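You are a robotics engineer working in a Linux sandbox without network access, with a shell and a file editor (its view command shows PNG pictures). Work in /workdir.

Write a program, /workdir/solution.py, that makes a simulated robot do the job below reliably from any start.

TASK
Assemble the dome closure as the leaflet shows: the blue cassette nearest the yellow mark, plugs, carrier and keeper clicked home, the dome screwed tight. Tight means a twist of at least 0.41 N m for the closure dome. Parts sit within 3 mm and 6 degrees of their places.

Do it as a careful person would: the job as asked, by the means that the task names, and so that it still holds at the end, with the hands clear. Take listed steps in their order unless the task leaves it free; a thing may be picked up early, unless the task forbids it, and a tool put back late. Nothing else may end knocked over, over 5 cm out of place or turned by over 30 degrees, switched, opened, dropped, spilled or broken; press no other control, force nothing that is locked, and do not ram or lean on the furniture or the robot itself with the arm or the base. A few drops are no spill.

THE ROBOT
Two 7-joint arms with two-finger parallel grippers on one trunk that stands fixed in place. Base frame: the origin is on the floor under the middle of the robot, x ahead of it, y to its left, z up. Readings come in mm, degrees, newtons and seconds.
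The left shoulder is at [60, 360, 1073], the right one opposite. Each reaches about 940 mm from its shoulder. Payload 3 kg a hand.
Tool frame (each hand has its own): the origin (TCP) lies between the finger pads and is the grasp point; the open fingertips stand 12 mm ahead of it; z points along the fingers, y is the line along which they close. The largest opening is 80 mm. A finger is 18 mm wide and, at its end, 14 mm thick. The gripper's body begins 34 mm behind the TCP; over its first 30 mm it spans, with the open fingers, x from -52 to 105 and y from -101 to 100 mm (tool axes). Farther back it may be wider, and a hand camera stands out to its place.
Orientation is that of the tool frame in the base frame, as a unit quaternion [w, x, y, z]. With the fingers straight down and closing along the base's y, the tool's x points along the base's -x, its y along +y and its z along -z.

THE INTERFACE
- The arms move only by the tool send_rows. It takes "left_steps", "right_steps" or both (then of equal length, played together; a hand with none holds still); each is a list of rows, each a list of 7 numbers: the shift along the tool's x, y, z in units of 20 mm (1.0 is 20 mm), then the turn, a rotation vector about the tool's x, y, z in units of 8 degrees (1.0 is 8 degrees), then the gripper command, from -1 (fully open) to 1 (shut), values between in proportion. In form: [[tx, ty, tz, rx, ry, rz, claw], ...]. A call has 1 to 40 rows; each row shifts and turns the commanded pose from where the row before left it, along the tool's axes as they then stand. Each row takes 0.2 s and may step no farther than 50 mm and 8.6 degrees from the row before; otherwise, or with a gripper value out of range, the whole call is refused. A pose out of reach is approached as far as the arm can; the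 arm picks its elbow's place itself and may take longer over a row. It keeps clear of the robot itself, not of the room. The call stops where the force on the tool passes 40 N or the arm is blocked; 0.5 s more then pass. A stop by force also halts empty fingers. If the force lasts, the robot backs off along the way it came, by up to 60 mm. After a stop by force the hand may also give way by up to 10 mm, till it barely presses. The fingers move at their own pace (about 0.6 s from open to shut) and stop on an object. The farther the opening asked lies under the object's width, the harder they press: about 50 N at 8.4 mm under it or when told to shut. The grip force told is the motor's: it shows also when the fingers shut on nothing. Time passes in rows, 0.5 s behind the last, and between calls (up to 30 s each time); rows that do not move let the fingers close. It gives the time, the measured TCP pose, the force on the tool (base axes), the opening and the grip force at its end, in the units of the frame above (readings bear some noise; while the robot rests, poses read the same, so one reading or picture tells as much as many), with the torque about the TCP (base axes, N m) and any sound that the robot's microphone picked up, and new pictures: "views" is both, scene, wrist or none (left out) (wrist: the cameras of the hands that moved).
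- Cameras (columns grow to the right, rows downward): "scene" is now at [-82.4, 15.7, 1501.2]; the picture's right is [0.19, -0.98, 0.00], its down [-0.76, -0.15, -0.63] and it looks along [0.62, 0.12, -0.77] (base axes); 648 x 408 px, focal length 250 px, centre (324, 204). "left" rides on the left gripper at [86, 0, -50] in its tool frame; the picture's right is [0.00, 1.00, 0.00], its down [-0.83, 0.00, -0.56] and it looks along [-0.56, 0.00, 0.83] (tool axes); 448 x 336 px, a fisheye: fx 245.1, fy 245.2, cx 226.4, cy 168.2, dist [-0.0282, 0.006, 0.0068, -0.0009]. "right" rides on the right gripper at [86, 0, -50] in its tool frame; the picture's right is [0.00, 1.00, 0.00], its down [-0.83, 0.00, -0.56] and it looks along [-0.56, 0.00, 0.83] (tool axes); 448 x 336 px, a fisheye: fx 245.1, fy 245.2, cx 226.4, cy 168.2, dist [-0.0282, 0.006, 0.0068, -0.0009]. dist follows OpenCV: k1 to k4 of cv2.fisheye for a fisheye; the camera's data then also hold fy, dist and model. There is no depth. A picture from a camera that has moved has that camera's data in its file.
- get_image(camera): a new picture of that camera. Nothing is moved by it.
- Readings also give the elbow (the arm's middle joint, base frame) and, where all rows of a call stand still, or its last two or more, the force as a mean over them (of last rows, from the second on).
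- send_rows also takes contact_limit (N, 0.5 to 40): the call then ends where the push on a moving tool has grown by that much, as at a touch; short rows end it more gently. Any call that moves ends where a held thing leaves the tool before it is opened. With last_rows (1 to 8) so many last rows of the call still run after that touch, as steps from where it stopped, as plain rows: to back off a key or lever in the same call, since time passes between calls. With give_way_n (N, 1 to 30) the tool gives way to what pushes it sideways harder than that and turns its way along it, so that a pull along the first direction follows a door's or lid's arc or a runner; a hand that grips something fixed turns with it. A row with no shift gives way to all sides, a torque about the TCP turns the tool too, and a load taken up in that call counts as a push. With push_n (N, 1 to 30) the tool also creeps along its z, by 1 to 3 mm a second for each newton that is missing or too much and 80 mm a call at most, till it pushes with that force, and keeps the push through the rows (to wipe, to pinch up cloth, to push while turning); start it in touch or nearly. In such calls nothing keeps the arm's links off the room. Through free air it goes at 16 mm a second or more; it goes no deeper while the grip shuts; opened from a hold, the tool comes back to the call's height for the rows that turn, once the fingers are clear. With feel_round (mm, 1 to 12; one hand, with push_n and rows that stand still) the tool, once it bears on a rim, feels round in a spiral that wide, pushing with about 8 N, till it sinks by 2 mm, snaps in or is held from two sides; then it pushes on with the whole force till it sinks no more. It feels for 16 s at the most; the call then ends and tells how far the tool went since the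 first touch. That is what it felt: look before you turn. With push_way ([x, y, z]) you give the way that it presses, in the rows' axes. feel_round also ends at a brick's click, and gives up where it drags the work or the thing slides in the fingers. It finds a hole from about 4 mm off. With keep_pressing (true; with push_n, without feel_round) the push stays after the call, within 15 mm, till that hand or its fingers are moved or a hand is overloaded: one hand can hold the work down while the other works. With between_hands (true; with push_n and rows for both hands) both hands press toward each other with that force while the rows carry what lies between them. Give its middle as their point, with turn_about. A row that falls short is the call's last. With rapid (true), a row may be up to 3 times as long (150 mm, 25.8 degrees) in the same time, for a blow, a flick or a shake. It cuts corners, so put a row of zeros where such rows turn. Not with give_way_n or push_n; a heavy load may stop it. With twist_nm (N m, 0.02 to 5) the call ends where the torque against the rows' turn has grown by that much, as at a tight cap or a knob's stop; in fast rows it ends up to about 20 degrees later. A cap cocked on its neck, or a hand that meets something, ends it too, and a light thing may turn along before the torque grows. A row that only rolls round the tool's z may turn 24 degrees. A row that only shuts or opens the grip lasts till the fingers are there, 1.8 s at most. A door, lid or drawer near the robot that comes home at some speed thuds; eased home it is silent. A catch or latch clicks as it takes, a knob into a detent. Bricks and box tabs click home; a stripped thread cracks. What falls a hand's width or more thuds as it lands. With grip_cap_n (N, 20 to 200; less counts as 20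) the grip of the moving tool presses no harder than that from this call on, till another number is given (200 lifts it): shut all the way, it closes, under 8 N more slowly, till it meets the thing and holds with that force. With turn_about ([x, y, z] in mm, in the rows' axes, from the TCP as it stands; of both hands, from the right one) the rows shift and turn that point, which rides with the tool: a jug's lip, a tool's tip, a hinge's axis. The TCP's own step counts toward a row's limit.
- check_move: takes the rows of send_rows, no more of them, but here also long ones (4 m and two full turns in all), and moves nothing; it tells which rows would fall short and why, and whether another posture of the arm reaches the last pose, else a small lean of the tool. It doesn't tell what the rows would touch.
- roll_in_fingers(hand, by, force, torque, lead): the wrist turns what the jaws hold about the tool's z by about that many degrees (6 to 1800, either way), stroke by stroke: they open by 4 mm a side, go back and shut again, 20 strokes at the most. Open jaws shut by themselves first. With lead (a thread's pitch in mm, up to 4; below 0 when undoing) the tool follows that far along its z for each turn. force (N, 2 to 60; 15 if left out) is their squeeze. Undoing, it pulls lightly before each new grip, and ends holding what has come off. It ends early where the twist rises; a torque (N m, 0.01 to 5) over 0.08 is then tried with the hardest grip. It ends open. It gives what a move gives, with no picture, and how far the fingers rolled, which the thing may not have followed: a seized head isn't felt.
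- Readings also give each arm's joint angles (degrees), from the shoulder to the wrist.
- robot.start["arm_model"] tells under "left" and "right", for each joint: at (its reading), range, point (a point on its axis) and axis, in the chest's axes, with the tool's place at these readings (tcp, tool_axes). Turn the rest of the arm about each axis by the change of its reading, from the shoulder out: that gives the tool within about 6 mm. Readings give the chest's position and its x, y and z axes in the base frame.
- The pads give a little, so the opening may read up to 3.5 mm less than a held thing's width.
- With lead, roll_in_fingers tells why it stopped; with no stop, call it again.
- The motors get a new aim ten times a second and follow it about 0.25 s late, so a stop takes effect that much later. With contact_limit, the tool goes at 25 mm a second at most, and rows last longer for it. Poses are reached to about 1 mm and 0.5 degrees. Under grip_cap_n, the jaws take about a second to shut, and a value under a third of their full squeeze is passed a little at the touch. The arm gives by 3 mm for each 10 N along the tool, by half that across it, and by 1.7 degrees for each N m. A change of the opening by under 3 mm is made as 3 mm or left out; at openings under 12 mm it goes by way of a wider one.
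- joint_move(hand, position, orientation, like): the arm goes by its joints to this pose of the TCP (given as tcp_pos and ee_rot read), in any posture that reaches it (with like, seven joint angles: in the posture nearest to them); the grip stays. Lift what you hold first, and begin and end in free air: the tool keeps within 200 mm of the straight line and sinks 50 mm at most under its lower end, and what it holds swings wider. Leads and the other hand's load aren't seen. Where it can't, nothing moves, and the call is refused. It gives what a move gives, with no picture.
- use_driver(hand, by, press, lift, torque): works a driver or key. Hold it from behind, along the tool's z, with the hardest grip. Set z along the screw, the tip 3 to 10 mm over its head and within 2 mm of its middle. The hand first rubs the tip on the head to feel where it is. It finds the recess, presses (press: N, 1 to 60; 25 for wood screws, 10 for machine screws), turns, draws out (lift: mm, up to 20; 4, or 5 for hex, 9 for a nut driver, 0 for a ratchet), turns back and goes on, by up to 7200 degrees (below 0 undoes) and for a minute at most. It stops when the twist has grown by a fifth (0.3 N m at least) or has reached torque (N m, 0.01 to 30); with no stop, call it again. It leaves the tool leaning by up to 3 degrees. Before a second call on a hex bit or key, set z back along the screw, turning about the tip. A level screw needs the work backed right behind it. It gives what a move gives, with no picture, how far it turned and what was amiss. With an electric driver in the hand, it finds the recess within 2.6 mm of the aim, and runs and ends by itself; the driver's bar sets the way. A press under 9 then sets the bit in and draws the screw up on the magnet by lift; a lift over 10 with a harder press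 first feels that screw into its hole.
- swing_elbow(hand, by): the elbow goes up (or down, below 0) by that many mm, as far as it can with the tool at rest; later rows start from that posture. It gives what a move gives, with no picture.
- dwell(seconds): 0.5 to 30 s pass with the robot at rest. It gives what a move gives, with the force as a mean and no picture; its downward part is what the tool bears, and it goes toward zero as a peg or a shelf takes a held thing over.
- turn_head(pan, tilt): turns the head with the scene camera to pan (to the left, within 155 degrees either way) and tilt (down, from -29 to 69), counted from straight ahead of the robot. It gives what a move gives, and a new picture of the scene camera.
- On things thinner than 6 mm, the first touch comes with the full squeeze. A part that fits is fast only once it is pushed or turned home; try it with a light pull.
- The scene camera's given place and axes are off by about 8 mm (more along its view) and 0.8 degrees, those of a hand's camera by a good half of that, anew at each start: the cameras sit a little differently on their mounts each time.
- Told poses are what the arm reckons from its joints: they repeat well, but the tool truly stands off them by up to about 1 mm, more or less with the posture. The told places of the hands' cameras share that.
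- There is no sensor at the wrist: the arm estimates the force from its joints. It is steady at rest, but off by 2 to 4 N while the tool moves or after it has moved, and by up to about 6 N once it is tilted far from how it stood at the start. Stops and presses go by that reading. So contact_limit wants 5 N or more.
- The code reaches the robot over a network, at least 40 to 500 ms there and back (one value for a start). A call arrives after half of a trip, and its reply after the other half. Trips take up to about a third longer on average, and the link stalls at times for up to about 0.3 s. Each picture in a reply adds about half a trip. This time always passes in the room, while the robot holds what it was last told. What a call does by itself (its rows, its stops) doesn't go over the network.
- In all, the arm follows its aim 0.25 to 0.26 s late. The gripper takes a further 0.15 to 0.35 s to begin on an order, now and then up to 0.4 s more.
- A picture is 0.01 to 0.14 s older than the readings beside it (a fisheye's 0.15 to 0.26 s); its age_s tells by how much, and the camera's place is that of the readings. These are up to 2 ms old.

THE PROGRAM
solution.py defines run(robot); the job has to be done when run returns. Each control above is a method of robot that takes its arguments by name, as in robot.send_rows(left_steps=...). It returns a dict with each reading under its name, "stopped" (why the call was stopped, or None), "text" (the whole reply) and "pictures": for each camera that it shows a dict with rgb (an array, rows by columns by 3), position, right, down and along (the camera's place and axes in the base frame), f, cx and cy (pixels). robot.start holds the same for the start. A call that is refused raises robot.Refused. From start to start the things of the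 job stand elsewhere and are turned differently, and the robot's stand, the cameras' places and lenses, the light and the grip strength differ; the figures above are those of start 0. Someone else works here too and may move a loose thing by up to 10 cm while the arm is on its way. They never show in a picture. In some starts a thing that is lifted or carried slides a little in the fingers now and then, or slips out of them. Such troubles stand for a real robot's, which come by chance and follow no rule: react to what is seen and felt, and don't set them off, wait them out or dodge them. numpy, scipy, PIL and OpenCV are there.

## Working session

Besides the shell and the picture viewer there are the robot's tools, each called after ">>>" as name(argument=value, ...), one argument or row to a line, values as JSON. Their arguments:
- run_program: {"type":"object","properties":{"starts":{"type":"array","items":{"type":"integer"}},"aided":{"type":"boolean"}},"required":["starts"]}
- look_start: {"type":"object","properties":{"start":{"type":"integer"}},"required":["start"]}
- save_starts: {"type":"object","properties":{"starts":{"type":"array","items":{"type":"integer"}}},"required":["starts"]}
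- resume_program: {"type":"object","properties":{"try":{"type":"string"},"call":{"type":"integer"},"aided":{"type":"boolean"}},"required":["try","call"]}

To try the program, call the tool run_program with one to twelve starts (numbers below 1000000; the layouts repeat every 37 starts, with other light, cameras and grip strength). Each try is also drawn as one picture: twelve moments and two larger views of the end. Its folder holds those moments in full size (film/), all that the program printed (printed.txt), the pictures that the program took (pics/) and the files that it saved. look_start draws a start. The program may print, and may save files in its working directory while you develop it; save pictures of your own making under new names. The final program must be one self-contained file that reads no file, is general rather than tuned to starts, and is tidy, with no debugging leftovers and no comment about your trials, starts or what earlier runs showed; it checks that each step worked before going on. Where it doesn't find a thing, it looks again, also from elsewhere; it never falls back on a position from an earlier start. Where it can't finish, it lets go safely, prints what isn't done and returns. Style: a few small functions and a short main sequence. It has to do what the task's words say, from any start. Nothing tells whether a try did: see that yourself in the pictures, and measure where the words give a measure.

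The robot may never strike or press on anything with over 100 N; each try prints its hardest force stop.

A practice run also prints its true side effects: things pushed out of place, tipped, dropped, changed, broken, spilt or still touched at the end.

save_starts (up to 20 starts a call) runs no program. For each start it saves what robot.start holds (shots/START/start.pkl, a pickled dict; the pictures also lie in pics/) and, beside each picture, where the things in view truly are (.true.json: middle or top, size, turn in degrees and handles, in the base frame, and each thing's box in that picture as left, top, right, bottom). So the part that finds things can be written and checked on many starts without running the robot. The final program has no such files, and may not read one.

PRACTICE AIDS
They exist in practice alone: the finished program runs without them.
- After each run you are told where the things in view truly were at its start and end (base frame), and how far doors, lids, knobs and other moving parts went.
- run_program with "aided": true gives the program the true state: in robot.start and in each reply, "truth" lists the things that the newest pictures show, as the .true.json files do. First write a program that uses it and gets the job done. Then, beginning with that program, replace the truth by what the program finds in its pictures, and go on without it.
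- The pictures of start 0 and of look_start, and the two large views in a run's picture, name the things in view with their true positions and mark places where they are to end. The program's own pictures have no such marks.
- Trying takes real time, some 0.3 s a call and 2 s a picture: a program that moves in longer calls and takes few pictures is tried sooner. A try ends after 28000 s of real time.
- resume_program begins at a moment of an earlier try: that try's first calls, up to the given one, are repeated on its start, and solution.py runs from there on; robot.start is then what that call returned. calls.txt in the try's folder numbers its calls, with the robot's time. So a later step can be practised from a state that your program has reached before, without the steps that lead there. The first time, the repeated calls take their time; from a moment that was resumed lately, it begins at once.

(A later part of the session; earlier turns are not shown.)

```bash
cd /workdir; sed -n 800,1250p solution.py
```

```text
        room = min(clearance(others, tool, opening, joints), clearance(others, tool, grip.width - 1) + 0.5)
        for pose in (tool @ shift(z=-25), tool @ shift(z=-50), lifted(tool, 40)):
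            room = min(room, clearance(others, pose, opening)) if room > 0 else room
        cost = strain[k] + 2 / (1 + max(room, 0)) + abs(tool[2, 1])
        if room > 0 and (not best or cost < best.cost):
            best = Way(cost, arm, grip, tool, angles[k])
    return best


def easiest(arms, thing, grip, tools, rise):
    """The best way of any of the arms to one of these tool poses; None if none."""
    ways = (best_way(arm, thing, grip, tools, grip.opening, rise) for arm in arms)
    return min(filter(None, ways), key=lambda way: way.cost, default=None)


def pickups(arms, thing, pose, skews=(0,)):
    """The ways to take hold of the thing where it has this pose."""
    found = (best_way(arm, thing, grip, [pose @ like @ grip.pose @ turn(z=skew)
                                         for like, skew in product(thing.kind.likes, skews)], grip.opening, 40)
             for arm in arms for grip in thing.kind.grips)
    return sorted(filter(None, found), key=lambda way: way.cost + way.grip.cost)


def placing(arm, thing, grip, in_hand, goal, hover=30):
    """The best way to set the thing at the goal, in any of its like turns."""
    high = goal[2, 3] > TABLE + 35
    tools = [] if high and grip.for_turning else [goal @ like @ inv(in_hand) for like in thing.kind.likes]
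    return best_way(arm, thing, grip, tools, grip.width + 10, thing.kind.entry + 20 if high else hover)


def cheapest_move(picks, thing, pose, goal):
    best = None
    for pick in picks:
        cost = pick.cost + pick.grip.cost
        if best and best.cost < cost + 0.1:
            break
        place = placing(pick.arm, thing, pick.grip, inv(pick.tool) @ pose, goal)
        if place and (not best or cost + place.cost < best.cost):
            best = Move(cost + place.cost, pick, goal)
    return best


def stages(thing, spots):
    """Poses in which to put the thing down for a new grip: roomy and near ones first."""
    points = np.c_[spots, np.full(len(spots), TABLE + 12)]
    room = np.min([t.shape.distance(apply(inv(t.pose), points)) for t in thing.others], axis=0)
    merit, places = np.minimum(room - thing.shape.half.max(), 60) - 0.2 * np.linalg.norm(spots - [520, 0], axis=1), []
    for _ in range(6):
        places.append(spots[merit.argmax()])
        merit[np.linalg.norm(spots - places[-1], axis=1) < 70] = -np.inf
    for rests, (x, y) in product((thing.kind.rests, thing.kind.tips), places):
        for rest, yaw in product(rests, (0, 45, -45, 90, -90, 180)):
            centred = thing.shape.grounded(shift(*-apply(rest, thing.shape.mid)) @ rest)
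            top = np.degrees(np.arctan2(rest[1, 2], rest[0, 2]))
            pose = shift(x, y) @ turn(z=180 - top + yaw) @ centred
            if all(thing.shape.gap(pose, t.shape, t.pose, 12) >= 12 for t in thing.others):
                yield pose


def plan(arms, thing, seat, stages):
    """The next move for the thing: to its seat, or else to one of the stages, where it can be taken better."""
    picks = pickups(arms, thing, thing.pose)
    best, makeshifts = cheapest_move(picks, thing, thing.pose, seat), []
    if not picks and thing.shape is not CASSETTE:  # jaws that come askew turn a part straight, unless it is thin
        picks = [way for way in pickups(arms, thing, thing.pose, skews=(-25, 25))
                 if fingers(way.grip.opening).gap(way.tool, thing.shape, thing.pose) > 0]
    for tried, stage in enumerate(stages if picks else []):
        if best and best.cost < 3 + tried / 3:
            break
        first, rest = cheapest_move(picks, thing, thing.pose, stage), thing.shape.levelled(stage)
        second = first and cheapest_move(pickups(arms, thing, rest), thing, rest, seat)
        makeshifts += [first._replace(cost=first.cost + tried / 10)] if first else []
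        if second and (not best or first.cost + second.cost + 0.5 < best.cost):
            best = first._replace(cost=first.cost + second.cost + 0.5)
    return best or min(makeshifts, key=lambda move: move.cost, default=None)


# ---------------------------------------------------------------- finding things by colour and silhouette

def level_grid(centre, cell, n):
    steps = np.arange(-n, n + 1) * cell
    return centre + np.dstack([*np.meshgrid(steps, steps), np.zeros((2 * n + 1,) * 2)])


def charts(view, thing, grid):
    """Where on the grid the view is free, where it shows the thing's colours, and where the table's."""
    seen = view.sees(grid)
    return seen, view.likeness(grid, *{piece.colour for piece in thing.pieces}) * seen, view.likeness(grid, TAN) * seen


def patches(view, thing, height):
    """Points at this height where the view shows a patch of about the thing's colour and size, with their scores."""
    size = thing.shape.half.max()
    cell = max(size / 4, 5)
    grid = level_grid([*apply(view.pose, 200 * UP)[:2], TABLE + height], cell, int(520 / cell))
    _, colour, table = charts(view, thing, grid)
    within, around, on_table = (cv2.GaussianBlur(chart, (0, 0), spread * size / cell)
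                                for chart, spread in ((colour, 0.7), (colour, 1.4), (table, 1.4)))
    blob = (within - around) * (0.1 + on_table)
    peaks = (blob >= cv2.dilate(blob, np.ones((7, 7)))) & (blob > 0.003)
    return sorted(zip(blob[peaks], grid[peaks]), key=itemgetter(0), reverse=True)[:3]


def silhouette(view, thing, rest, point):
    """The resting poses near the line of sight to the point that fill its colour best, with their scores."""
    cell, eye, mid = thing.shape.cell, view.eye, apply(rest, thing.shape.mid)
    centre = eye + (point - eye) * (eye[2] - TABLE - mid[2]) / (eye[2] - point[2])
    seen, colour, table = charts(view, thing, level_grid(centre, cell, 39))
    gains = np.float32([colour - 0.5 * seen, 0.5 * seen - colour + 0.3 * table])
    cloud = np.vstack([apply(offset, piece.shape.cloud) for piece, offset in thing.pieces.items()])
    poses = [shift(*centre[:2], TABLE) @ turn(z=yaw) @ shift(*-mid[:2]) @ rest for yaw in range(0, 360, 12)]
    stencils = np.zeros((len(poses), 2, 53, 53), np.float32)
    for pose, (inside, around) in zip(poses, stencils):
        rays = apply(pose, cloud) - eye
        x, y, _ = np.rint((eye - centre + rays * (centre[2] - eye[2]) / np.minimum(rays[:, 2:], -1)) / cell).T
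        keep = np.maximum(np.abs(x), np.abs(y)) <= 26
        inside[26 + y[keep].astype(int), 26 + x[keep].astype(int)] = 1
        filled = cv2.dilate(inside, np.ones((3, 3)))
        inside[:], around[:] = cv2.erode(filled, np.ones((3, 3))), cv2.dilate(filled, np.ones((7, 7))) - filled
    stencils /= stencils.sum((2, 3), keepdims=True) + 1
    scores = irfft2((rfft2(gains, (80, 80)) * rfft2(stencils, (80, 80)).conj()).sum(1))[:, :27, :27]
    tops = scores.max((1, 2))
    peaks = [k for k in np.argsort(-tops) if tops[k] >= max(tops[k - 1], tops[(k + 1) % len(tops)], tops.max() - 0.15)]
    return [(tops[k], shift(*(np.array(cv2.minMaxLoc(scores[k])[3]) - 13) * cell) @ poses[k]) for k in peaks[:3]]


def measure(views, thing, pose, slack, frame=None, search=16):
    """Fits the thing, with all that is mounted on it, to the views; its slack counts along the base's axes or frame's."""
    pieces = thing.pieces.items()
    sights = [(view.toward(thing, *((p.shape, pose @ o) for p, o in pieces if p is not piece)), piece.shape, offset)
              for view in views for piece, offset in pieces]
    return refine(sights, pose, shift(*apply(pose, thing.shape.mid)) if frame is None else frame, slack, search)


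def guesses(views, thing, rest):
    """Distinct poses in this rest whose silhouettes match in one of the views, with their scores; the best first."""
    shape, found, kept = thing.shape, [], []
    for view in views:
        for _, point in patches(view, thing, shape.half.min()):
            score, pose = silhouette(view, thing, rest, point)[0]
            found += silhouette(view, thing, rest, apply(pose, shape.mid)) if score > 0.3 else []
    for score, pose in sorted(found, key=lambda f: -f[0]):
        middle, end = apply(pose, [shape.mid, shape.mid + shape.half * (UP if thing.kind.likes is ROUND else 1)])
        free = all(t.shape.distance(apply(inv(t.pose), middle)) > 0.7 * shape.half.min() for t in thing.others)
        if free and sum(np.abs(end - k).max() < 3 * shape.cell for k in kept) < 2:
            kept.append(end)
            yield score, pose


def sheet_guesses(views, thing, rest):
    """Likewise for the leaflet: a white sheet that faces the robot, with the table before it."""
    across = range(-195, 196, 65)
    cues = [(apply(rest, list(product(across, [0], (15, 100, 187, 290)))), WHITE, 2),
            (apply(rest, list(product((-230, 230), [0], (60, 150, 240)))), WHITE, -0.5),
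            (np.array(list(product(across, [-18], [0]))), TAN, 1)]
    poses = np.array([turn(z=bearing - 90) @ shift(0, far, TABLE) @ turn(z=yaw)
                      for bearing, far, yaw in product(range(-50, 51, 2), range(600, 1150, 25), range(-56, 57, 7))])
    scores = np.zeros(len(poses))
    for view, (points, colour, weight) in product(views, cues):
        points = points @ poses[:, :3, :3].transpose(0, 2, 1) + poses[:, None, :3, 3]
        scores += weight * np.mean((view.likeness(points, colour) - 0.5) * view.sees(points), axis=1) / len(views)
    return ((scores[k], poses[k] @ rest) for k in np.argsort(-scores))


def candidates(views, thing):
    """The best guesses for each way in which the thing may rest, with their scores; the best first."""
    guess, views = sheet_guesses if thing.shape is LEAFLET else guesses, [view.toward(thing) for view in views]
    return sorted((g for rest in thing.kind.rests + thing.kind.falls for g in islice(guess(views, thing, rest), 10)),
                  key=itemgetter(0), reverse=True)


def find(views, thing):
    """Looks for the thing anywhere within reach in these views; returns whether it is found."""
    fits, doubt, last, poses = [], 1.5 + thing.shape.cell, thing.pose, candidates(views, thing)
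    for score, pose in poses + ([] if last is None else [(poses[0][0] if poses else 0, last)]):
        if fits and score < fits[0][0] - 0.3:
            continue
        fit = measure(views, thing, pose, [doubt, doubt, 0.5, 0.3, 0.3, 5])
        moved = 0 if last is None else min(np.linalg.norm((fit.pose - last)[:2, 3]), 200)
        if fit.quality > 0.4 and fit.pose[0, 3] > 180 and np.hypot(*fit.pose[:2, 3]) < 1150:
            fits.append((score, 0.3 * score + fit.quality + 0.15 * np.log(fit.count) - moved / 1000, fit))
    if fits:
        fit = max(fits, key=lambda f: f[1])[2]
        likes = fit.pose @ np.array([turn(z=a) for a in range(360)] if thing.kind.likes is ROUND else thing.kind.likes)
        like = fit.pose if last is None else min(likes, key=lambda p: np.linalg.norm(turn_between(last, p)))
        thing.put(like)
    return bool(fits)


# ---------------------------------------------------------------- finding a part that has fallen and lies anyhow

def hints(views, thing):
    """Distinct places where the views show the thing's colour, on the table or on other things; the best first."""
    found = [patch for view in views for height in (20, 55) for patch in patches(view.only_for(thing), thing, height)]
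    kept = []
    for _, point in sorted(found, key=itemgetter(0), reverse=True):
        if 200 < point[0] < 1000 and all(np.linalg.norm((point - other)[:2]) > 50 for other in kept):
            kept.append(point)
    return kept


def cover(views, thing, poses):
    """For each pose, how much more of the thing's colour than of others its silhouettes cover."""
    points, normals = (v @ poses[:, :3, :3].transpose(0, 2, 1) for v in thing.shape.facets)
    points, total = points + poses[:, None, :3, 3], 0
    for view in views:
        far = np.linalg.norm(points - view.eye, axis=-1)
        area = np.abs((normals * (points - view.eye)).sum(-1)) / far * (500 / far) ** 2
        total += np.mean(area * (view.likeness(points, thing.colour) - 0.5) * view.sees(points), axis=1) / len(views)
    return total - np.maximum(TABLE - points[..., 2].min(1), 0) / 100


def tumbled(views, thing, point):
    """The poses near the point that cover best: many random ones are varied ever less, and thinned out."""
    rng, size, centring = np.random.default_rng(0), thing.shape.half.max(), shift(*-thing.shape.mid)

    def jolted(poses, millimetres, degrees):
        moves = np.tile(np.eye(4), (len(poses), 1, 1))
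        moves[:, :3, 3] = rng.normal(size=(len(poses), 3)) * millimetres
        moves[:, :3, :3] = Rotation.from_rotvec(rng.normal(size=(len(poses), 3)) * degrees, degrees=True).as_matrix()
        return poses @ moves

    poses = jolted(np.tile(shift(*point[:2], TABLE + 15 + size / 2), (1200, 1, 1)), 16, 150)
    for scale in np.geomspace(1, 0.08, 8):
        scores = cover(views, thing, poses @ centring)
        for _ in range(10):
            tries = jolted(poses, scale * (4 + size / 8), scale * 18)
            new = cover(views, thing, tries @ centring)
            poses[new > scores], scores = tries[new > scores], np.maximum(new, scores)
        poses = poses[np.argsort(-scores)[:len(poses) // 2 + 6]]
    return poses @ centring


def steadiness(thing, pose):
    """A bonus for a pose that is level, and one for lying flat on the table or against another thing."""
    level = np.abs(pose[2, :3]).max() > 0.9997
    flat = level and apart(thing.shape.grounded(pose), pose) < 1
    return 0.05 * level + 0.18 * (flat or any(thing.shape.gap(pose, t.shape, t.pose, 4) < 4 for t in thing.others))


def right_way_round(views, keeper, pose):
    """The keeper's pose, or that turned over: its hollow side is unevenly shaded, its closed side is not."""
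    over, face = pose @ shift(z=13.7) @ turn(x=180), list(product(range(-21, 22, 3), range(-8, 9, 4), [0]))
    evidence = 0
    for view, (side, sign) in product(views, ((pose, 1), (over, -1))):
        points = apply(side, face)[view.toward(keeper).sees(apply(side, face))[0]]
        if len(points) > 30 and side[:3, 2] @ unit(side[:3, 3] - view.eye) > 0.25:
            evidence += sign * (np.log(sample(view.rgb, view.project(points)).mean(-1) + 1).std() - 0.09)
    return pose if evidence >= 0 else over


def find_fallen(views, thing, point):
    """Looks for the thing near the point in views from several sides; returns whether it is found."""
    masked, last, fits = [view.only_for(thing) for view in views], thing.pose, []
    for pose in tumbled(masked, thing, point):
        pose = pose @ shift(z=8) @ turn(x=180) if thing.shape is RING and pose[2, 2] < 0 else pose
        level = thing.shape.levelled(pose)
        for start, rise, tilt in ((pose, 4, 7), (level, 4, 0.3), (thing.shape.grounded(level), 0.2, 0.3)):
            rough = measure(views, thing, start, [3, 3, rise, tilt, tilt, 7])
            fits.append(measure(views, thing, rough.pose, [2, 2, rise, tilt, tilt, 6], search=8))
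    if find(views, thing):
        fits.append(measure(views, thing, thing.pose, FLAT, search=0))
    covers = cover(masked, thing, np.array([fit.pose for fit in fits]))
    merits = [fit.quality + 0.2 * np.log(fit.count + 1) + steadiness(thing, fit.pose) for fit in fits]
    best = np.argmax(merits + 0.5 * covers / np.abs(covers).max(initial=0.01))
    found = fits[best].quality > 0.35 and covers[best] > 0.05
    thing.pose = fits[best].pose if found else last
    if found and thing.shape is KEEPER:
        thing.pose = right_way_round(views, thing, thing.pose)
    return found


# ---------------------------------------------------------------- keeping track of the table

SLOTS = [shift(0, y, 8) for y in (-42, 0, 42)]
LOOKOUTS = [[(370, 200, 0), (700, 200, 0)], [(520, 60, -45), (600, 420, 30)],
            [(740, 100, -20), (400, 420, 70)], [(330, 100, -100)]]
STANCES = [(-20, 200), (60, 200), (-20, 320), (110, 320), (240, 320)]  # how far back from a point, and how high


class Bench:
    """The arms and the things; the parts are listed in the leaflet's order."""

    def __init__(self, robot):
        things, sounds = [], []
        self.things, self.arms = things, [Arm(robot, side, things, sounds) for side in ("left", "right")]
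        self.leaflet = Thing(things, "leaflet", "leaflet", WHITE)
        self.base = Thing(things, "base", "base", BLACK)
        self.dome = Thing(things, "dome", "dome", BLACK, shift(z=41))
        self.cassettes = [Thing(things, f"{name} cassette", "cassette", colour, shift(0, y, 54))
                          for name, colour, y in (("green", GREEN, 9), ("orange", ORANGE, 0), ("blue", BLUE, -9))]
        self.stand = Thing(things, "stand", "stand", BLACK)
        self.carrier = Thing(things, "carrier", "carrier", GREY, shift(z=44.3))
        self.ring = Thing(things, "ring", "ring", ORANGE, shift(z=24))
        self.keeper = Thing(things, "keeper", "keeper", WHITE, shift(z=124.3))
        self.plugs = [Thing(things, f"{name} plug", "plug", RED, shift(0, y, 44.3))
                      for name, y in (("first", 29), ("second", -29))]
        self.parts = [self.ring, *self.plugs, self.carrier, *self.cassettes, self.keeper, self.dome]
        self.stand.mounted, self.spots = dict(zip(self.cassettes, SLOTS)), None

    def go(self, way, goal):
        """Takes the way's arm to the goal, with the other one out of its way."""
        for arm in self.arms:
            if arm is not way.arm:
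                arm.park()
        way.arm.tried.append(way.tool)
        way.arm.travel(goal, way.angles)

    def start_afresh(self):
        """Forgets which tool poses have been tried."""
        for arm in self.arms:
            arm.tried.clear()

    @property
    def free_arms(self):
        return [arm for arm in self.arms if not arm.load]

    def look_at(self, point, headings=range(0, 360, 15), stances=STANCES):
        """A picture from as nearly above the point as a hand can easily get."""
        ways = []
        for rank, (back, height) in enumerate(stances):
            tools = [shift(*point[:2], TABLE + height) @ turn(z=heading) @ shift(-back) @ DOWN for heading in headings]
            for way in filter(None, (best_way(arm, None, Grip(None, 80, 80, 0), tools, 80, 0) for arm in self.free_arms)):
                ways.append((way.cost + 2 * rank + np.linalg.norm((way.arm.pose - way.tool)[:3, 3]) / 700, way))
        if not ways:
            return []
        way = min(ways, key=itemgetter(0))[1]
        self.go(way, way.tool)
        way.arm.grip(80)
        return [way.arm.look()]

    def survey(self, missing):
        """Finds these things, looking from more places and at last from close by while one is missing; returns the views."""
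        views = []
        for arm in self.arms:
            arm.park()
        for places in LOOKOUTS:
            for arm in self.free_arms:
                arm.grip(80)
                for x, y, heading in places:
                    arm.travel(shift(x, y * arm.outward, 1060) @ turn(z=heading * arm.outward) @ DOWN)
                    views.append(arm.look())
                arm.park()
            missing = [thing for thing in missing if not find(views, thing)]
            if not missing:
                break
        for thing in (t for t in missing if t is not self.leaflet):
            if not self.hunt(views, thing):
                raise Lost(f"the {thing.name} isn't found")
        return views

    def hunt(self, views, thing):
        """Looks from three sides at each place where the views hint at the thing; returns whether it is found."""
        for point in hints(views, thing)[:3]:
            around = [view for side in (0, 120, 240) for view in
                      self.look_at(point, range(side - 30, side + 31, 15), STANCES[3 if thing is self.dome else 1:])]
            if find_fallen(around, thing, point) if thing in self.parts else find(around, thing):
                return True
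        return False

    def search(self, thing, views=None):
        """Finds a thing again that may have been moved or may have fallen, a cassette perhaps back into a slot."""
        locate = self.hunt if thing.astray else find
        if not locate(views or self.look_at(thing.middle), thing):
            self.survey([thing])
            locate(self.look_at(thing.middle), thing)
        for slot in SLOTS if thing in self.cassettes and abs(thing.pose[2, 2]) > 0.98 else []:
            vacant = all(slot is not taken for taken in self.stand.mounted.values())
            if vacant and np.linalg.norm(apply(self.stand.pose @ slot, CASSETTE.mid) - thing.middle) < 14:
                self.stand.mounted[thing], thing.pose = slot, self.stand.pose @ slot

    def take_stock(self):
        """Finds everything, and the spots between the things where a part may be put down."""
        views = self.survey([thing for thing in self.things if thing not in self.cassettes])
        self.sort_cassettes(views)
        self.find_mark(views)
        hull = cv2.convexHull(np.float32([t.middle[:2] for t in self.things if t is not self.leaflet]))
        self.spots = np.array([spot for spot in product(range(250, 950, 20), range(-700, 700, 20))
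                               if cv2.pointPolygonTest(hull, spot, False) >= 0], float)

    def sort_cassettes(self, views):
        """Tells by their colours which cassette stands in which slot."""
        stand, strip = self.stand, np.array([list(product(range(-18, 19, 6), [0], (72, 76)))], float)

        def match(cassette, slot):
            points = apply(stand.pose @ slot, strip)
            return sum(np.mean(v.likeness(points, cassette.colour) * v.shows(v.project(points))) for v in views)

        order = max(permutations(self.cassettes), key=lambda order: sum(map(match, order, SLOTS)))
        if min(map(match, order, SLOTS)) < 0.2:
            raise Trouble("the cassettes' colours aren't seen")
        stand.mounted = dict(zip(order, SLOTS))
        stand.put(stand.pose)

    def find_mark(self, views):
        """Turns the base's frame so that the yellow mark lies on its -y side."""
        base, mark = self.base, np.array([list(product(range(-8, 9, 2), range(-55, -48), (16, 22)))], float)
        heading = np.degrees(np.arctan2(base.pose[1, 0], base.pose[0, 0]))

        def yellowness(points):
            shown = (-sample(view.tints, view.project(points))[..., 2] for view in views if view.sees(points).all())
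            return max((np.percentile(values, 90) for values in shown), default=0)

        for side in (None, 0, 90, -90):
            if side is not None:
                views = self.look_at(base.middle, heading + side + np.array([-20, 0, 20] if side else [0, 180]))
                base.put(measure(views, base, base.pose, FLAT).pose)
            yellow = [yellowness(apply(base.pose @ flip, mark)) for flip in TWO_WAY]
            if max(yellow) > max(0.25, min(yellow) + 0.18):
                return base.put(base.pose @ TWO_WAY[np.argmax(yellow)])
        raise Trouble("the yellow mark isn't seen")


# ---------------------------------------------------------------- the steps of the job

FLAT = [3, 3, 1, 0.2, 0.2, 3]
FIRM, LOOSE = [0.5, 0.8, 0.5, 0.8, 1.5, 0.8], [4, 0.8, 4, 0.8, 8, 0.8]
BEHIND, ON_TOP = Grip(None, 1, 0, 0), Grip(None, 1, 0, 1)
PROBES = [(0, 0), (1.5, 0), (-1.5, 0), (0, 1.3), (0, -1.3), (3, 0), (-3, 0)]


def track(view, thing):
    """Corrects the pose of a thing that was seen a moment ago, unless it is hidden."""
    fit = measure([view], thing, thing.pose, FLAT)
    if fit.count > 40:
        if fit.quality < 0.2 or np.linalg.norm(apply(fit.pose, thing.shape.mid) - thing.middle) > 6:
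            raise Moved(f"the {thing.name} isn't where it was")
        thing.put(fit.pose)


def check_load(arm, view):
    """Checks that the part is still held, and corrects its pose where it has slid in the fingers."""
    part = arm.load
    if abs(arm.width - part.grip.width + 1) > 3 or arm.width < 1.5:
        raise Trouble(f"the {part.name} isn't held as it should be")
    firm, loose = (measure([view], part, part.pose, slack, arm.pose) for slack in (FIRM, LOOSE))
    if firm.count > 30 and max(firm.quality, loose.quality) < 0.35:
        raise Trouble(f"the {part.name} isn't seen in the fingers as it was taken")
    if firm.count > 30 and loose.quality > firm.quality + 0.2:
        part.pose, part.in_hand = loose.pose, inv(arm.pose) @ loose.pose


def coloured(view, thing, pose):
    """The share of the thing's visible surface that has its colour, if it has this pose."""
    (points, normals), blockers = thing.shape.facets, view.toward(thing, (thing.shape, pose)).blockers
    points = apply(pose, points[~view.hidden(apply(pose, points + 1.5 * normals), blockers)])
    points = points[view.shows(view.project(points))]
    return view.likeness(points, thing.colour).mean() if len(points) else 0


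def seated(view, part, seat):
```

```bash
cd /workdir; sed -n 1250,1702p solution.py
```

```text
def seated(view, part, seat):
    """Whether the view shows the part in its seat, or just short of it."""
    fit = measure([view], part, seat, [1.5, 1.5, 3, 3, 3, 2])
    off = apply(fit.pose, part.shape.mid) - apply(seat, part.shape.mid)
    return fit.quality > 0.33 and coloured(view, part, fit.pose) > 0.35 and \
        np.hypot(*off[:2]) < 3 and off[2] < (8 if part.kind.press else 4)


def reach_for(bench, way, thing):
    """Brings the open fingers round the thing, checking on the way that it stays; returns the grip's pose."""
    arm, grip = way.arm, inv(thing.pose) @ way.tool
    bench.go(way, way.tool @ shift(z=-50))
    arm.grip(way.grip.opening)
    track(arm.look(), thing)
    tool = off_table(thing.pose @ grip, way.grip.opening)
    grip = inv(thing.pose) @ tool
    arm.move(tool @ shift(z=-25), pace=10, contact_limit=15)
    arm.move(tool, pace=5, contact_limit=12)
    track(arm.look(), thing)
    return thing.pose @ grip


def take(bench, way, part):
    part.misses += 1
    arm, tool = way.arm, reach_for(bench, way, bench.stand if part in bench.stand.mounted else part)
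    miss = (inv(arm.pose) @ tool)[:3, 3] * [1, 0, 1]
    arm.grip(0, grip_cap_n=20 if part is bench.ring else 200)
    bench.stand.mounted.pop(part, None)
    arm.sounds.clear()
    arm.load, part.grip, part.in_hand, part.astray = part, way.grip, shift(*miss) @ inv(tool) @ part.pose, True
    arm.move(lifted(arm.pose, 45), pace=10)
    check_load(arm, arm.look())
    part.misses = 0


def let_go(arm):
    arm.load = None
    if arm.opening == 0:
        arm.grip(arm.width + 11)
    arm.glide(arm.pose @ shift(z=-50), pace=15)


def put_down(bench, arm, stages, hover=30):
    """Sets the held part on the table, in the first of these poses that the arm can reach."""
    part = arm.load
    way = next(filter(None, (placing(arm, part, part.grip, part.in_hand, stage, hover) for stage in stages)), None)
    if not way:
        raise Trouble(f"no place to put the {part.name}")
    bench.go(way, lifted(way.tool, hover))
    arm.glide(lifted(way.tool, -1.5), pace=4, contact_limit=6)
    let_go(arm)
    part.pose = way.tool @ part.in_hand


def restage(bench, move, part):
    take(bench, move.pick, part)
    put_down(bench, move.pick.arm, [move.goal])
    part.astray = part is bench.keeper or apart(move.goal, part.shape.levelled(move.goal)) > 1


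def hold_lug(bench, hold):
    reach_for(bench, hold, bench.base)
    if abs(hold.arm.grip(0, grip_cap_n=200) - hold.grip.width) > 2:
        raise Trouble("the base's lug isn't held")


def slide_path(base, hold, goal):
    """The poses in which a hand that holds a lug slides the base to the goal; None if the way isn't free."""
    way, yaw, chain = (goal - base.pose)[:3, 3], turn_between(base.pose, goal)[2], hold.arm.chain
    poses = [shift(*way * t) @ base.pose @ turn(z=yaw * t) for t in np.linspace(0, 1, 12)[1:]]
    tools = np.array(poses) @ inv(base.pose) @ hold.tool
    angles, strain = chain.solve(tools, np.tile(hold.angles, (len(tools), 1)))
    free = all(clearance(base.others, tool, hold.grip.opening, joints) > 2 and
               all(base.shape.gap(pose, t.shape, t.pose) >= base.shape.gap(base.pose, t.shape, t.pose, 3)
                   for t in base.others)
               for pose, tool, joints in zip(poses, tools, chain.forward(angles)[1]))
    return tools if free and strain.max() < 3 else None


def slide_base(bench, suits):
    """Slides the base by a lug to a roomy place that suits; returns whether there is one."""
    base = bench.base
    holds = pickups(bench.arms, base, base.pose)
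    goals = sorted(stages(base, bench.spots), key=lambda goal: abs(turn_between(base.pose, goal)[2]) // 50)
    for goal, hold in product(goals, holds):
        path = slide_path(base, hold, goal) if apart(base.pose, goal) > 50 else None
        if path is not None and base.supposing(goal, suits):
            hold_lug(bench, hold)
            hold.arm.move(*path, pace=6)
            base.put(goal)
            let_go(hold.arm)
            bench.start_afresh()
            bench.search(base)
            return True
    return False


def move_aside(bench, part, suits):
    """Moves the part's nearest loose neighbour whose absence suits; returns whether there is one."""
    fixed = {*bench.base.mounted, *bench.stand.pieces, bench.leaflet}
    for thing in sorted(set(part.others) - fixed, key=lambda t: np.linalg.norm(t.middle - part.middle)):
        if not thing.supposing(lifted(thing.pose, -1000), suits):
            continue
        if thing is bench.base and slide_base(bench, suits):
            return True
        picks = [] if thing is bench.base else pickups(bench.arms, thing, thing.pose)
        for move in filter(None, (cheapest_move(picks, thing, thing.pose, stage) for stage in stages(thing, bench.spots))):
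            if thing.supposing(move.goal, suits):
                restage(bench, move, thing)
                return True
    return False


def pulls(bench, part):
    """Level moves that take the part to a roomier place, into nothing and not far out; first those that free it."""
    def gap(pull):
        return min(part.shape.gap(shift(*pull) @ part.pose, t.shape, t.pose, 30) for t in part.others)

    def merit(pull):
        squeeze = min(gap(pull * share) - min(gap(0 * pull), 1) for share in (0.1, 0.25, 0.45, 0.7))
        stray = np.linalg.norm(bench.spots - (part.middle + pull)[:2], axis=1).min()
        return gap(pull) + 8 * min(squeeze, 0) - 0.1 * np.linalg.norm(pull) - 0.3 * stray

    moves = np.array([far * like[:3, 0] for far, like in product((40, 75), ROUND)])
    merits = np.array([merit(pull) for pull in moves])
    good, rest = moves[np.argsort(-merits)[:np.sum(merits > merits.max() - 20)]], part.shape.levelled(part.pose)
    return sorted(good, key=lambda pull: not pickups(bench.arms, part, part.shape.grounded(shift(*pull) @ rest)))


def behind(part, pull, aside):
    """Poses of the shut fingers just behind the part, from which they push it along the pull."""
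    frame = shift(*part.middle + 10 * UP) @ turn(z=np.degrees(np.arctan2(pull[1], pull[0])))
    for heading in (0, 90, 180, 270):
        row = (off_table(frame @ shift(-back, aside) @ turn(z=heading) @ DOWN, 0) for back in range(15, 250, 2))
        tool = next(tool for tool in row if clearance([part], tool, 0) > 2)
        if all(clearance(part.others, shift(*pull * share) @ tool, 0) > 0 for share in (0.3, 0.6, 1)):
            yield tool


def drag_way(bench, part):
    """A way to set the shut fingertips behind the part or else on it (None if none), and where to move it."""
    moves, points = pulls(bench, part), apply(part.pose, part.shape.cloud)
    for aside, pull in product(np.array([0, 0.6, -0.6]) * part.shape.half.max(), moves):
        way = easiest(bench.arms, part, BEHIND, list(behind(part, pull, aside)), 50)
        if way and way.cost < 2.5:
            return way, pull
    top = points[np.argmax(points[:, 2] - np.hypot(*(points - part.middle - 10 * unit(moves[0])).T[:2]))]
    tools = [shift(*top + 13 * UP) @ like @ turn(y=pitch) @ DOWN for like, pitch in product(ROUND, (0, 25))]
    return easiest(bench.arms, part, ON_TOP, tools, 50), moves[0]


def drag(bench, part):
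    """Moves the part along with the fingertips; returns whether there is a way to."""
    way, pull = drag_way(bench, part)
    if way:
        arm, part.astray, part.misses = way.arm, True, 0
        bench.go(way, lifted(way.tool, 50))
        arm.grip(0)
        if way.grip is ON_TOP:
            arm.glide(lifted(way.tool, -8), pace=4, contact_limit=6)
            arm.glide(shift(*pull) @ arm.pose, pace=4, push_n=8, push_way=(-arm.pose[2, :3]).tolist())
        else:
            arm.glide(way.tool, shift(*pull) @ way.tool, pace=4, contact_limit=10)
        arm.move(lifted(arm.pose, 60), pace=10)
        part.pose = shift(*pull / 2) @ part.pose
    return bool(way)


def make_room(bench, part):
    """Moves aside what keeps the hands from the part, or else drags the part out, or else makes room for that."""
    if not (move_aside(bench, part, lambda: pickups(bench.arms, part, part.pose)) or drag(bench, part) or
            move_aside(bench, part, lambda: drag_way(bench, part)[0])):
        raise Trouble(f"no way to take the {part.name}")


def line_up(bench, arm):
    """Brings the held part just over its seat; returns the seat's pose."""
    part, base, kind = arm.load, bench.base, arm.load.kind
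    way = placing(arm, part, part.grip, part.in_hand, lifted(base.pose @ part.seat, kind.drop))
    if not way:
        raise Trouble(f"the {part.name} can't be set in as it is held")
    seat = inv(base.pose) @ lifted(way.tool, -kind.drop) @ part.in_hand
    bench.go(way, lifted(way.tool, kind.entry - kind.drop + 28))
    for heights in ([28], [28, 4]):  # a part that has swung is set straight while it is still above its neighbours
        arm.move(*(lifted(base.pose @ seat, kind.entry + h) @ inv(part.in_hand) for h in heights), pace=4, contact_limit=8)
        view = arm.look()
        check_load(arm, view)
        if part is not bench.dome:
            track(view, base)
    return base.pose @ seat


def press_home(arm):
    """Pushes straight down, harder and harder, till a click is heard."""
    for force in (22, 30):
        if not arm.clicked:
            arm.push(force)
    if not arm.clicked:
        arm.glide(lifted(arm.pose, -18), pace=0.7)


def lower_in(arm, seat):
    """Lowers the held part into its seat, trying a little to each side where it lands on the rim."""
    part, kind = arm.load, arm.load.kind
    axes = unit([np.cross(arm.pose[:3, 1], UP), arm.pose[:3, 1] * [1, 1, 0]])

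    def height():
        return (part.pose - seat)[2, 3]

    for probe in PROBES:
        aim = shift(*np.dot(probe, axes)) @ seat @ inv(part.in_hand)
        arm.move(lifted(aim, kind.entry + 3), pace=4)
        if not arm.glide(lifted(aim, -7), pace=3, contact_limit=6):
            raise Trouble(f"the {part.name} meets nothing at its seat")
        if kind.press:
            arm.push(12)
            if height() < kind.catch:
                press_home(arm)
        if arm.clicked or height() < (4 if kind.press else kind.catch):
            return
        arm.move(lifted(arm.pose, kind.entry + 3 - height()), pace=4)
        check_load(arm, arm.look())
    raise Trouble(f"the {part.name} doesn't go in")


def set_in(bench, arm):
    """Sets the held part into its seat and lets go; returns whether it is heard or seen to be home."""
    part = arm.load
    try:
        seat = line_up(bench, arm)
    except Moved:
        arm.move(lifted(arm.pose, 50))
        bench.search(bench.base)
        seat = line_up(bench, arm)
    if part is bench.ring:
        arm.move(lifted(seat, part.kind.drop) @ inv(part.in_hand), pace=3, contact_limit=6)
    else:
        lower_in(arm, seat)
    let_go(arm)
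    part.pose = seat
    return arm.clicked if part.kind.press else seated(arm.look(), part, seat)


def press_on(bench, part, seat):
    """Presses a part that stands in its seat with the fingertips; returns whether it clicks home."""
    press = part.kind.press
    tools = [seat @ like @ press.pose for like in part.kind.likes]
    way = easiest(bench.arms, part, press, tools, 30)
    if not way:
        raise Trouble(f"no way to press the {part.name} home")
    arm = way.arm
    bench.go(way, lifted(way.tool, 30))
    track(arm.look(), bench.base)
    tool = bench.base.pose @ part.seat @ inv(seat) @ way.tool
    arm.grip(press.opening, grip_cap_n=200)
    arm.move(lifted(tool, 15), pace=5)
    if arm.glide(lifted(tool, -7), pace=3, contact_limit=6):
        press_home(arm)
    arm.move(lifted(arm.pose, 40), pace=10)
    return arm.clicked


def carry(bench, part, seat):
    """Takes a part to its seat, or to a place for a better grip; returns whether it is home."""
    if part.misses > 3 and part not in bench.stand.mounted and drag(bench, part):
        return False
    move = plan(bench.arms, part, seat, stages(part, bench.spots))
    if not move:
        return make_room(bench, part)
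    if move.goal is not seat:
        return restage(bench, move, part)
    take(bench, move.pick, part)
    return set_in(bench, move.pick.arm)


def advance(bench, part):
    """Looks at a part and does what it needs next; returns whether it is home."""
    seat, sought = bench.base.pose @ part.seat, bench.stand if part in bench.stand.mounted else part
    views = bench.look_at(sought.middle)
    home = np.linalg.norm((part.pose - seat)[:2, 3]) < 10 and any(seated(view, part, seat) for view in views)
    if home and part.kind.press:
        home = bench.arms[0].clicked or press_on(bench, part, seat)
    if not home:
        bench.search(sought, views)
        home = carry(bench, part, lifted(seat, part.kind.drop))
    if home:
        bench.base.mounted[part], part.pose = part.seat, bench.base.pose @ part.seat
    return home


def clear_hands(bench):
    """Sets down whatever is held, from well above since it may have swung in the fingers, and draws the hands back."""
    for arm in sorted(bench.arms, key=lambda arm: -arm.pose[2, 3]):
        if arm.load and arm.grip(0) > 1.5:
            hover = 20 + 2 * arm.load.shape.half.max()
            arm.glide(lifted(arm.pose, hover), pace=5)
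            put_down(bench, arm, stages(arm.load, bench.spots), hover)
        elif arm.load or not arm.parked:
            let_go(arm)
        arm.park()


def persist(bench, step, part):
    """Repeats a step till it is done; after a trouble, with free hands and a new look at the base."""
    troubled, losses = False, 0
    bench.start_afresh()
    for _ in range(15):
        try:
            if troubled:
                clear_hands(bench)
                bench.search(bench.base)
            troubled = False
            if step(bench, part):
                return
        except Trouble as trouble:
            losses += isinstance(trouble, Lost)
            if losses == 2:
                raise
            print(f"{part.name}: {trouble}; trying again")
            troubled = True
    raise Trouble(f"the {part.name} keeps failing")


# ---------------------------------------------------------------- screwing the dome on

SWEEP = Shape(cyl(125, 208, 300), cyl(75, 300, 480))
PITCH, SCREWED = 3, 32  # the thread's pitch, and the height of the dome's rim when it is down
TIGHT = 0.7  # N m; well over the 0.41 asked for, since the arms read a twist only roughly


def forearm(way):
    return np.linspace(*way.arm.chain.forward(way.angles[None])[1][0, 3:5], 20)


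def screw_ways(bench):
    """A way to hold one of the base's lugs and one for the other hand to turn the knob, well apart; None if none."""
    base, dome, knob, pairs = bench.base, bench.dome, bench.dome.kind.grips[0], []
    tools = [dome.pose @ like @ knob.pose for like in ROUND]
    for hold in pickups(bench.arms, base, base.pose):
        turner = next(arm for arm in bench.arms if arm is not hold.arm)
        free = HAND.gap(hold.tool, SWEEP, base.pose) > 25 and np.hypot(*(forearm(hold) - dome.middle)[:, :2].T).min() > 190
        way = free and best_way(turner, dome, knob, tools, knob.opening, 150)
        gap = np.linalg.norm(forearm(hold)[:, None] - forearm(way), axis=2).min() if way else 0
        if gap > 195 and hold.cost + way.cost < 1.5:
            pairs.append((hold.cost + way.cost - min(gap, 260) / 100, hold, way))
    return min(pairs, key=itemgetter(0))[1:] if pairs else None


def twist(holder, turner):
    """The twist between the hands about the turning one's axis, as they read it at rest."""
    torques = []
    for arm in (turner, holder):
        arm.order(arm.robot.dwell, seconds=0.5)
        lever = (arm.pose - turner.pose)[:3, 3] / 1000
        torques.append(arm.read("torque")[2] + np.cross(lever, arm.read("mean force"))[2])
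    return (torques[0] - torques[1]) / 2


def spin_down(turner):
    """Turns the knob stroke by stroke till the twist rises."""
    for _ in range(4):
        turner.order(turner.robot.roll_in_fingers, hand=turner.side, by=900, force=20, torque=0.45, lead=PITCH)
        if "twist at the wrist rose" in turner.reply["text"]:
            return
        if turner.width < 30:
            raise Trouble("the dome's knob isn't held")
    raise Trouble("the dome doesn't come to a stop")


def tighten(holder, turner):
    """Turns the knob on by half degrees till the twist is reached; fingers that slip round it take a new grip."""
    for _ in range(5):
        slack = twist(holder, turner)
        turner.grip(0, grip_cap_n=200)
        for _ in range(12):
            turner.send([[0, 0, 0, 0, 0, 0.5]])
            if twist(holder, turner) - slack > TIGHT:
                return
        turner.grip(turner.width + 11)
    raise Trouble("the twist doesn't rise")


def gauge(view, base, dome, sunk=0.0):
    """Measures the dome's height on the base, after the knob was felt to sink by so much."""
    expected = lifted(dome.pose, -sunk)
    fit = measure([view], dome, expected, [2, 2, 5, 1, 1, 1])
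    height = (fit.pose if fit.quality > 0.25 else expected)[2, 3] - TABLE
    base.mounted[dome] = shift(z=np.clip(height, SCREWED, dome.seat[2, 3]))
    base.put(base.pose)
    return height


def unscrew(turner, sunk):
    """From just over the knob, turns the dome back till it stands loose on the base again."""
    turner.move(turner.pose @ shift(z=50), pace=5, contact_limit=10)
    angle = 90 + max(sunk, 0) / PITCH * 360
    turner.order(turner.robot.roll_in_fingers, hand=turner.side, by=-angle, force=40, lead=-PITCH)
    turner.grip(62)


def reach_for_knob(bench, way):
    """Brings the open fingers round the dome's knob; returns the grip's pose."""
    turner, dome = way.arm, bench.dome
    knob = inv(dome.pose) @ way.tool
    turner.travel(lifted(way.tool, 150), way.angles)
    turner.move(lifted(way.tool, 50))
    turner.grip(way.grip.opening)
    view = turner.look()
    gauge(view, bench.base, dome)
    track(view, bench.base)
    turner.move(dome.pose @ knob, pace=5, contact_limit=10)
    return dome.pose @ knob


def screw(bench, dome):
    """Holds the base with one hand and screws the dome down with the other; returns whether it is tight."""
    ways = screw_ways(bench)
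    if not ways:
        if not slide_base(bench, lambda: screw_ways(bench)):
            raise Trouble("the base can't be moved to where both hands reach it")
        return False
    holder, turner = (way.arm for way in ways)
    hold_lug(bench, ways[0])
    grip = reach_for_knob(bench, ways[1])
    spin_down(turner)
    sunk = (grip - turner.pose)[2, 3]
    tighten(holder, turner)
    let_go(turner)
    if gauge(turner.look(), bench.base, dome, sunk) > SCREWED + 3.5:
        unscrew(turner, sunk)
        raise Trouble("the dome has stuck before it was down")
    turner.move(lifted(turner.pose, 100))
    clear_hands(bench)
    return True


# ---------------------------------------------------------------- the job

def run(robot):
    bench = Bench(robot)
    try:
        for arm in bench.arms:
            arm.calibrate()
        bench.take_stock()
        for part in bench.parts:
            persist(bench, advance, part)
        persist(bench, screw, bench.dome)
        print("The closure is assembled and its dome is tight.")
    except Trouble as trouble:
        missing = [f"the {part.name} isn't set in" for part in bench.parts if part not in bench.base.mounted]
        print(f"Stopped: {trouble}. Not done: " + ", ".join(missing + ["the dome isn't screwed tight."]))
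        with suppress(Trouble):
            clear_hands(bench)
```

```bash
cd /workdir; ls runs | tail -12; cat dev/o.sh; cat dev/mkr2.py; cat dev/build.sh; grep -n "drag" runs/059_start1062/printed.txt | head -60; wc runs/059_start1062/printed.txt
```

```text
058_start1040
058_start1041
058_start1042
058_start1043
059_start1060
059_start1061
059_start1062
059_start1063
059_start1064
059_start1065
059_start1066
059_start1067
#!/bin/bash
# o.sh RUN from to : log lines between call numbers
grep -v -E "^(right|left|chest|head|stops so)" /workdir/runs/$1*/out.txt | awk -v a=${2:-0} -v b=${3:-9999} '{ if (match($0,/^ ?\[?[0-9]+/)) {s=substr($0,RSTART,RLENGTH); gsub(/[^0-9]/,"",s); n=s+0}; if(n>=a&&n<=b) print }' | sed -E 's/ +/ /g; s/\[ /[/g; s/the force on the tool changed/touch/' | cut -c1-${4:-150}
# mkr2.py RUN call part [last part] -> x_r2.py : resume from a snapshot (dev only)
exec(open('/workdir/dev/rp.py').read())
import base64
L,start,N=run_of(sys.argv[1]); c=int(sys.argv[2]); s=[s for _,s in N if s['n']<=c][-1]
for side,a in zip(('left','right'),s['arms']): a[3].clear()
blob=base64.b64encode(pickle.dumps((s,start['arm_model'],start['chest position']))).decode()
open('x_r2.py','w').write(f'''
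import base64
SNAP,MODEL,CHEST=pickle.loads(base64.b64decode({blob!r}))
def run(robot):
    robot.start.update({{'arm_model':MODEL,'chest position':CHEST}})
    b=Bench(robot); T={{t.name:t for t in b.things}}; b.spots=SNAP['spots']
    for n,(pose,m,ih,g) in SNAP['things'].items():
        t=T[n]; t.pose=pose; t.mounted={{T[k]:o for k,o in m.items()}}; t.in_hand=ih; t.grip=t.kind.grips[g[0]] if g else None
    for a,(mount,op,load,reply) in zip(b.arms,SNAP['arms']): a.mount=mount; a.opening=op; a.load=None; a.opening=float(a.width)
    first,last=T[{sys.argv[3]!r}],T[{sys.argv[-1]!r}]; first.astray=True; b.stand.mounted.pop(first,None)
    try:
        for part in b.parts[b.parts.index(first):b.parts.index(last)+1]: persist(b,advance,part)
        if last is b.dome: persist(b,screw,b.dome)
        print("The closure part done")
    except Trouble as e: print('Stopped',e)
''')
#!/bin/bash
# build.sh [extra files]  -> solution.py
cd /workdir/dev; cat p[0-9]*.py "$@" > ../solution.py; python -m py_compile ../solution.py && rm -rf ../__pycache__
  7  49 344 runs/059_start1062/printed.txt
```

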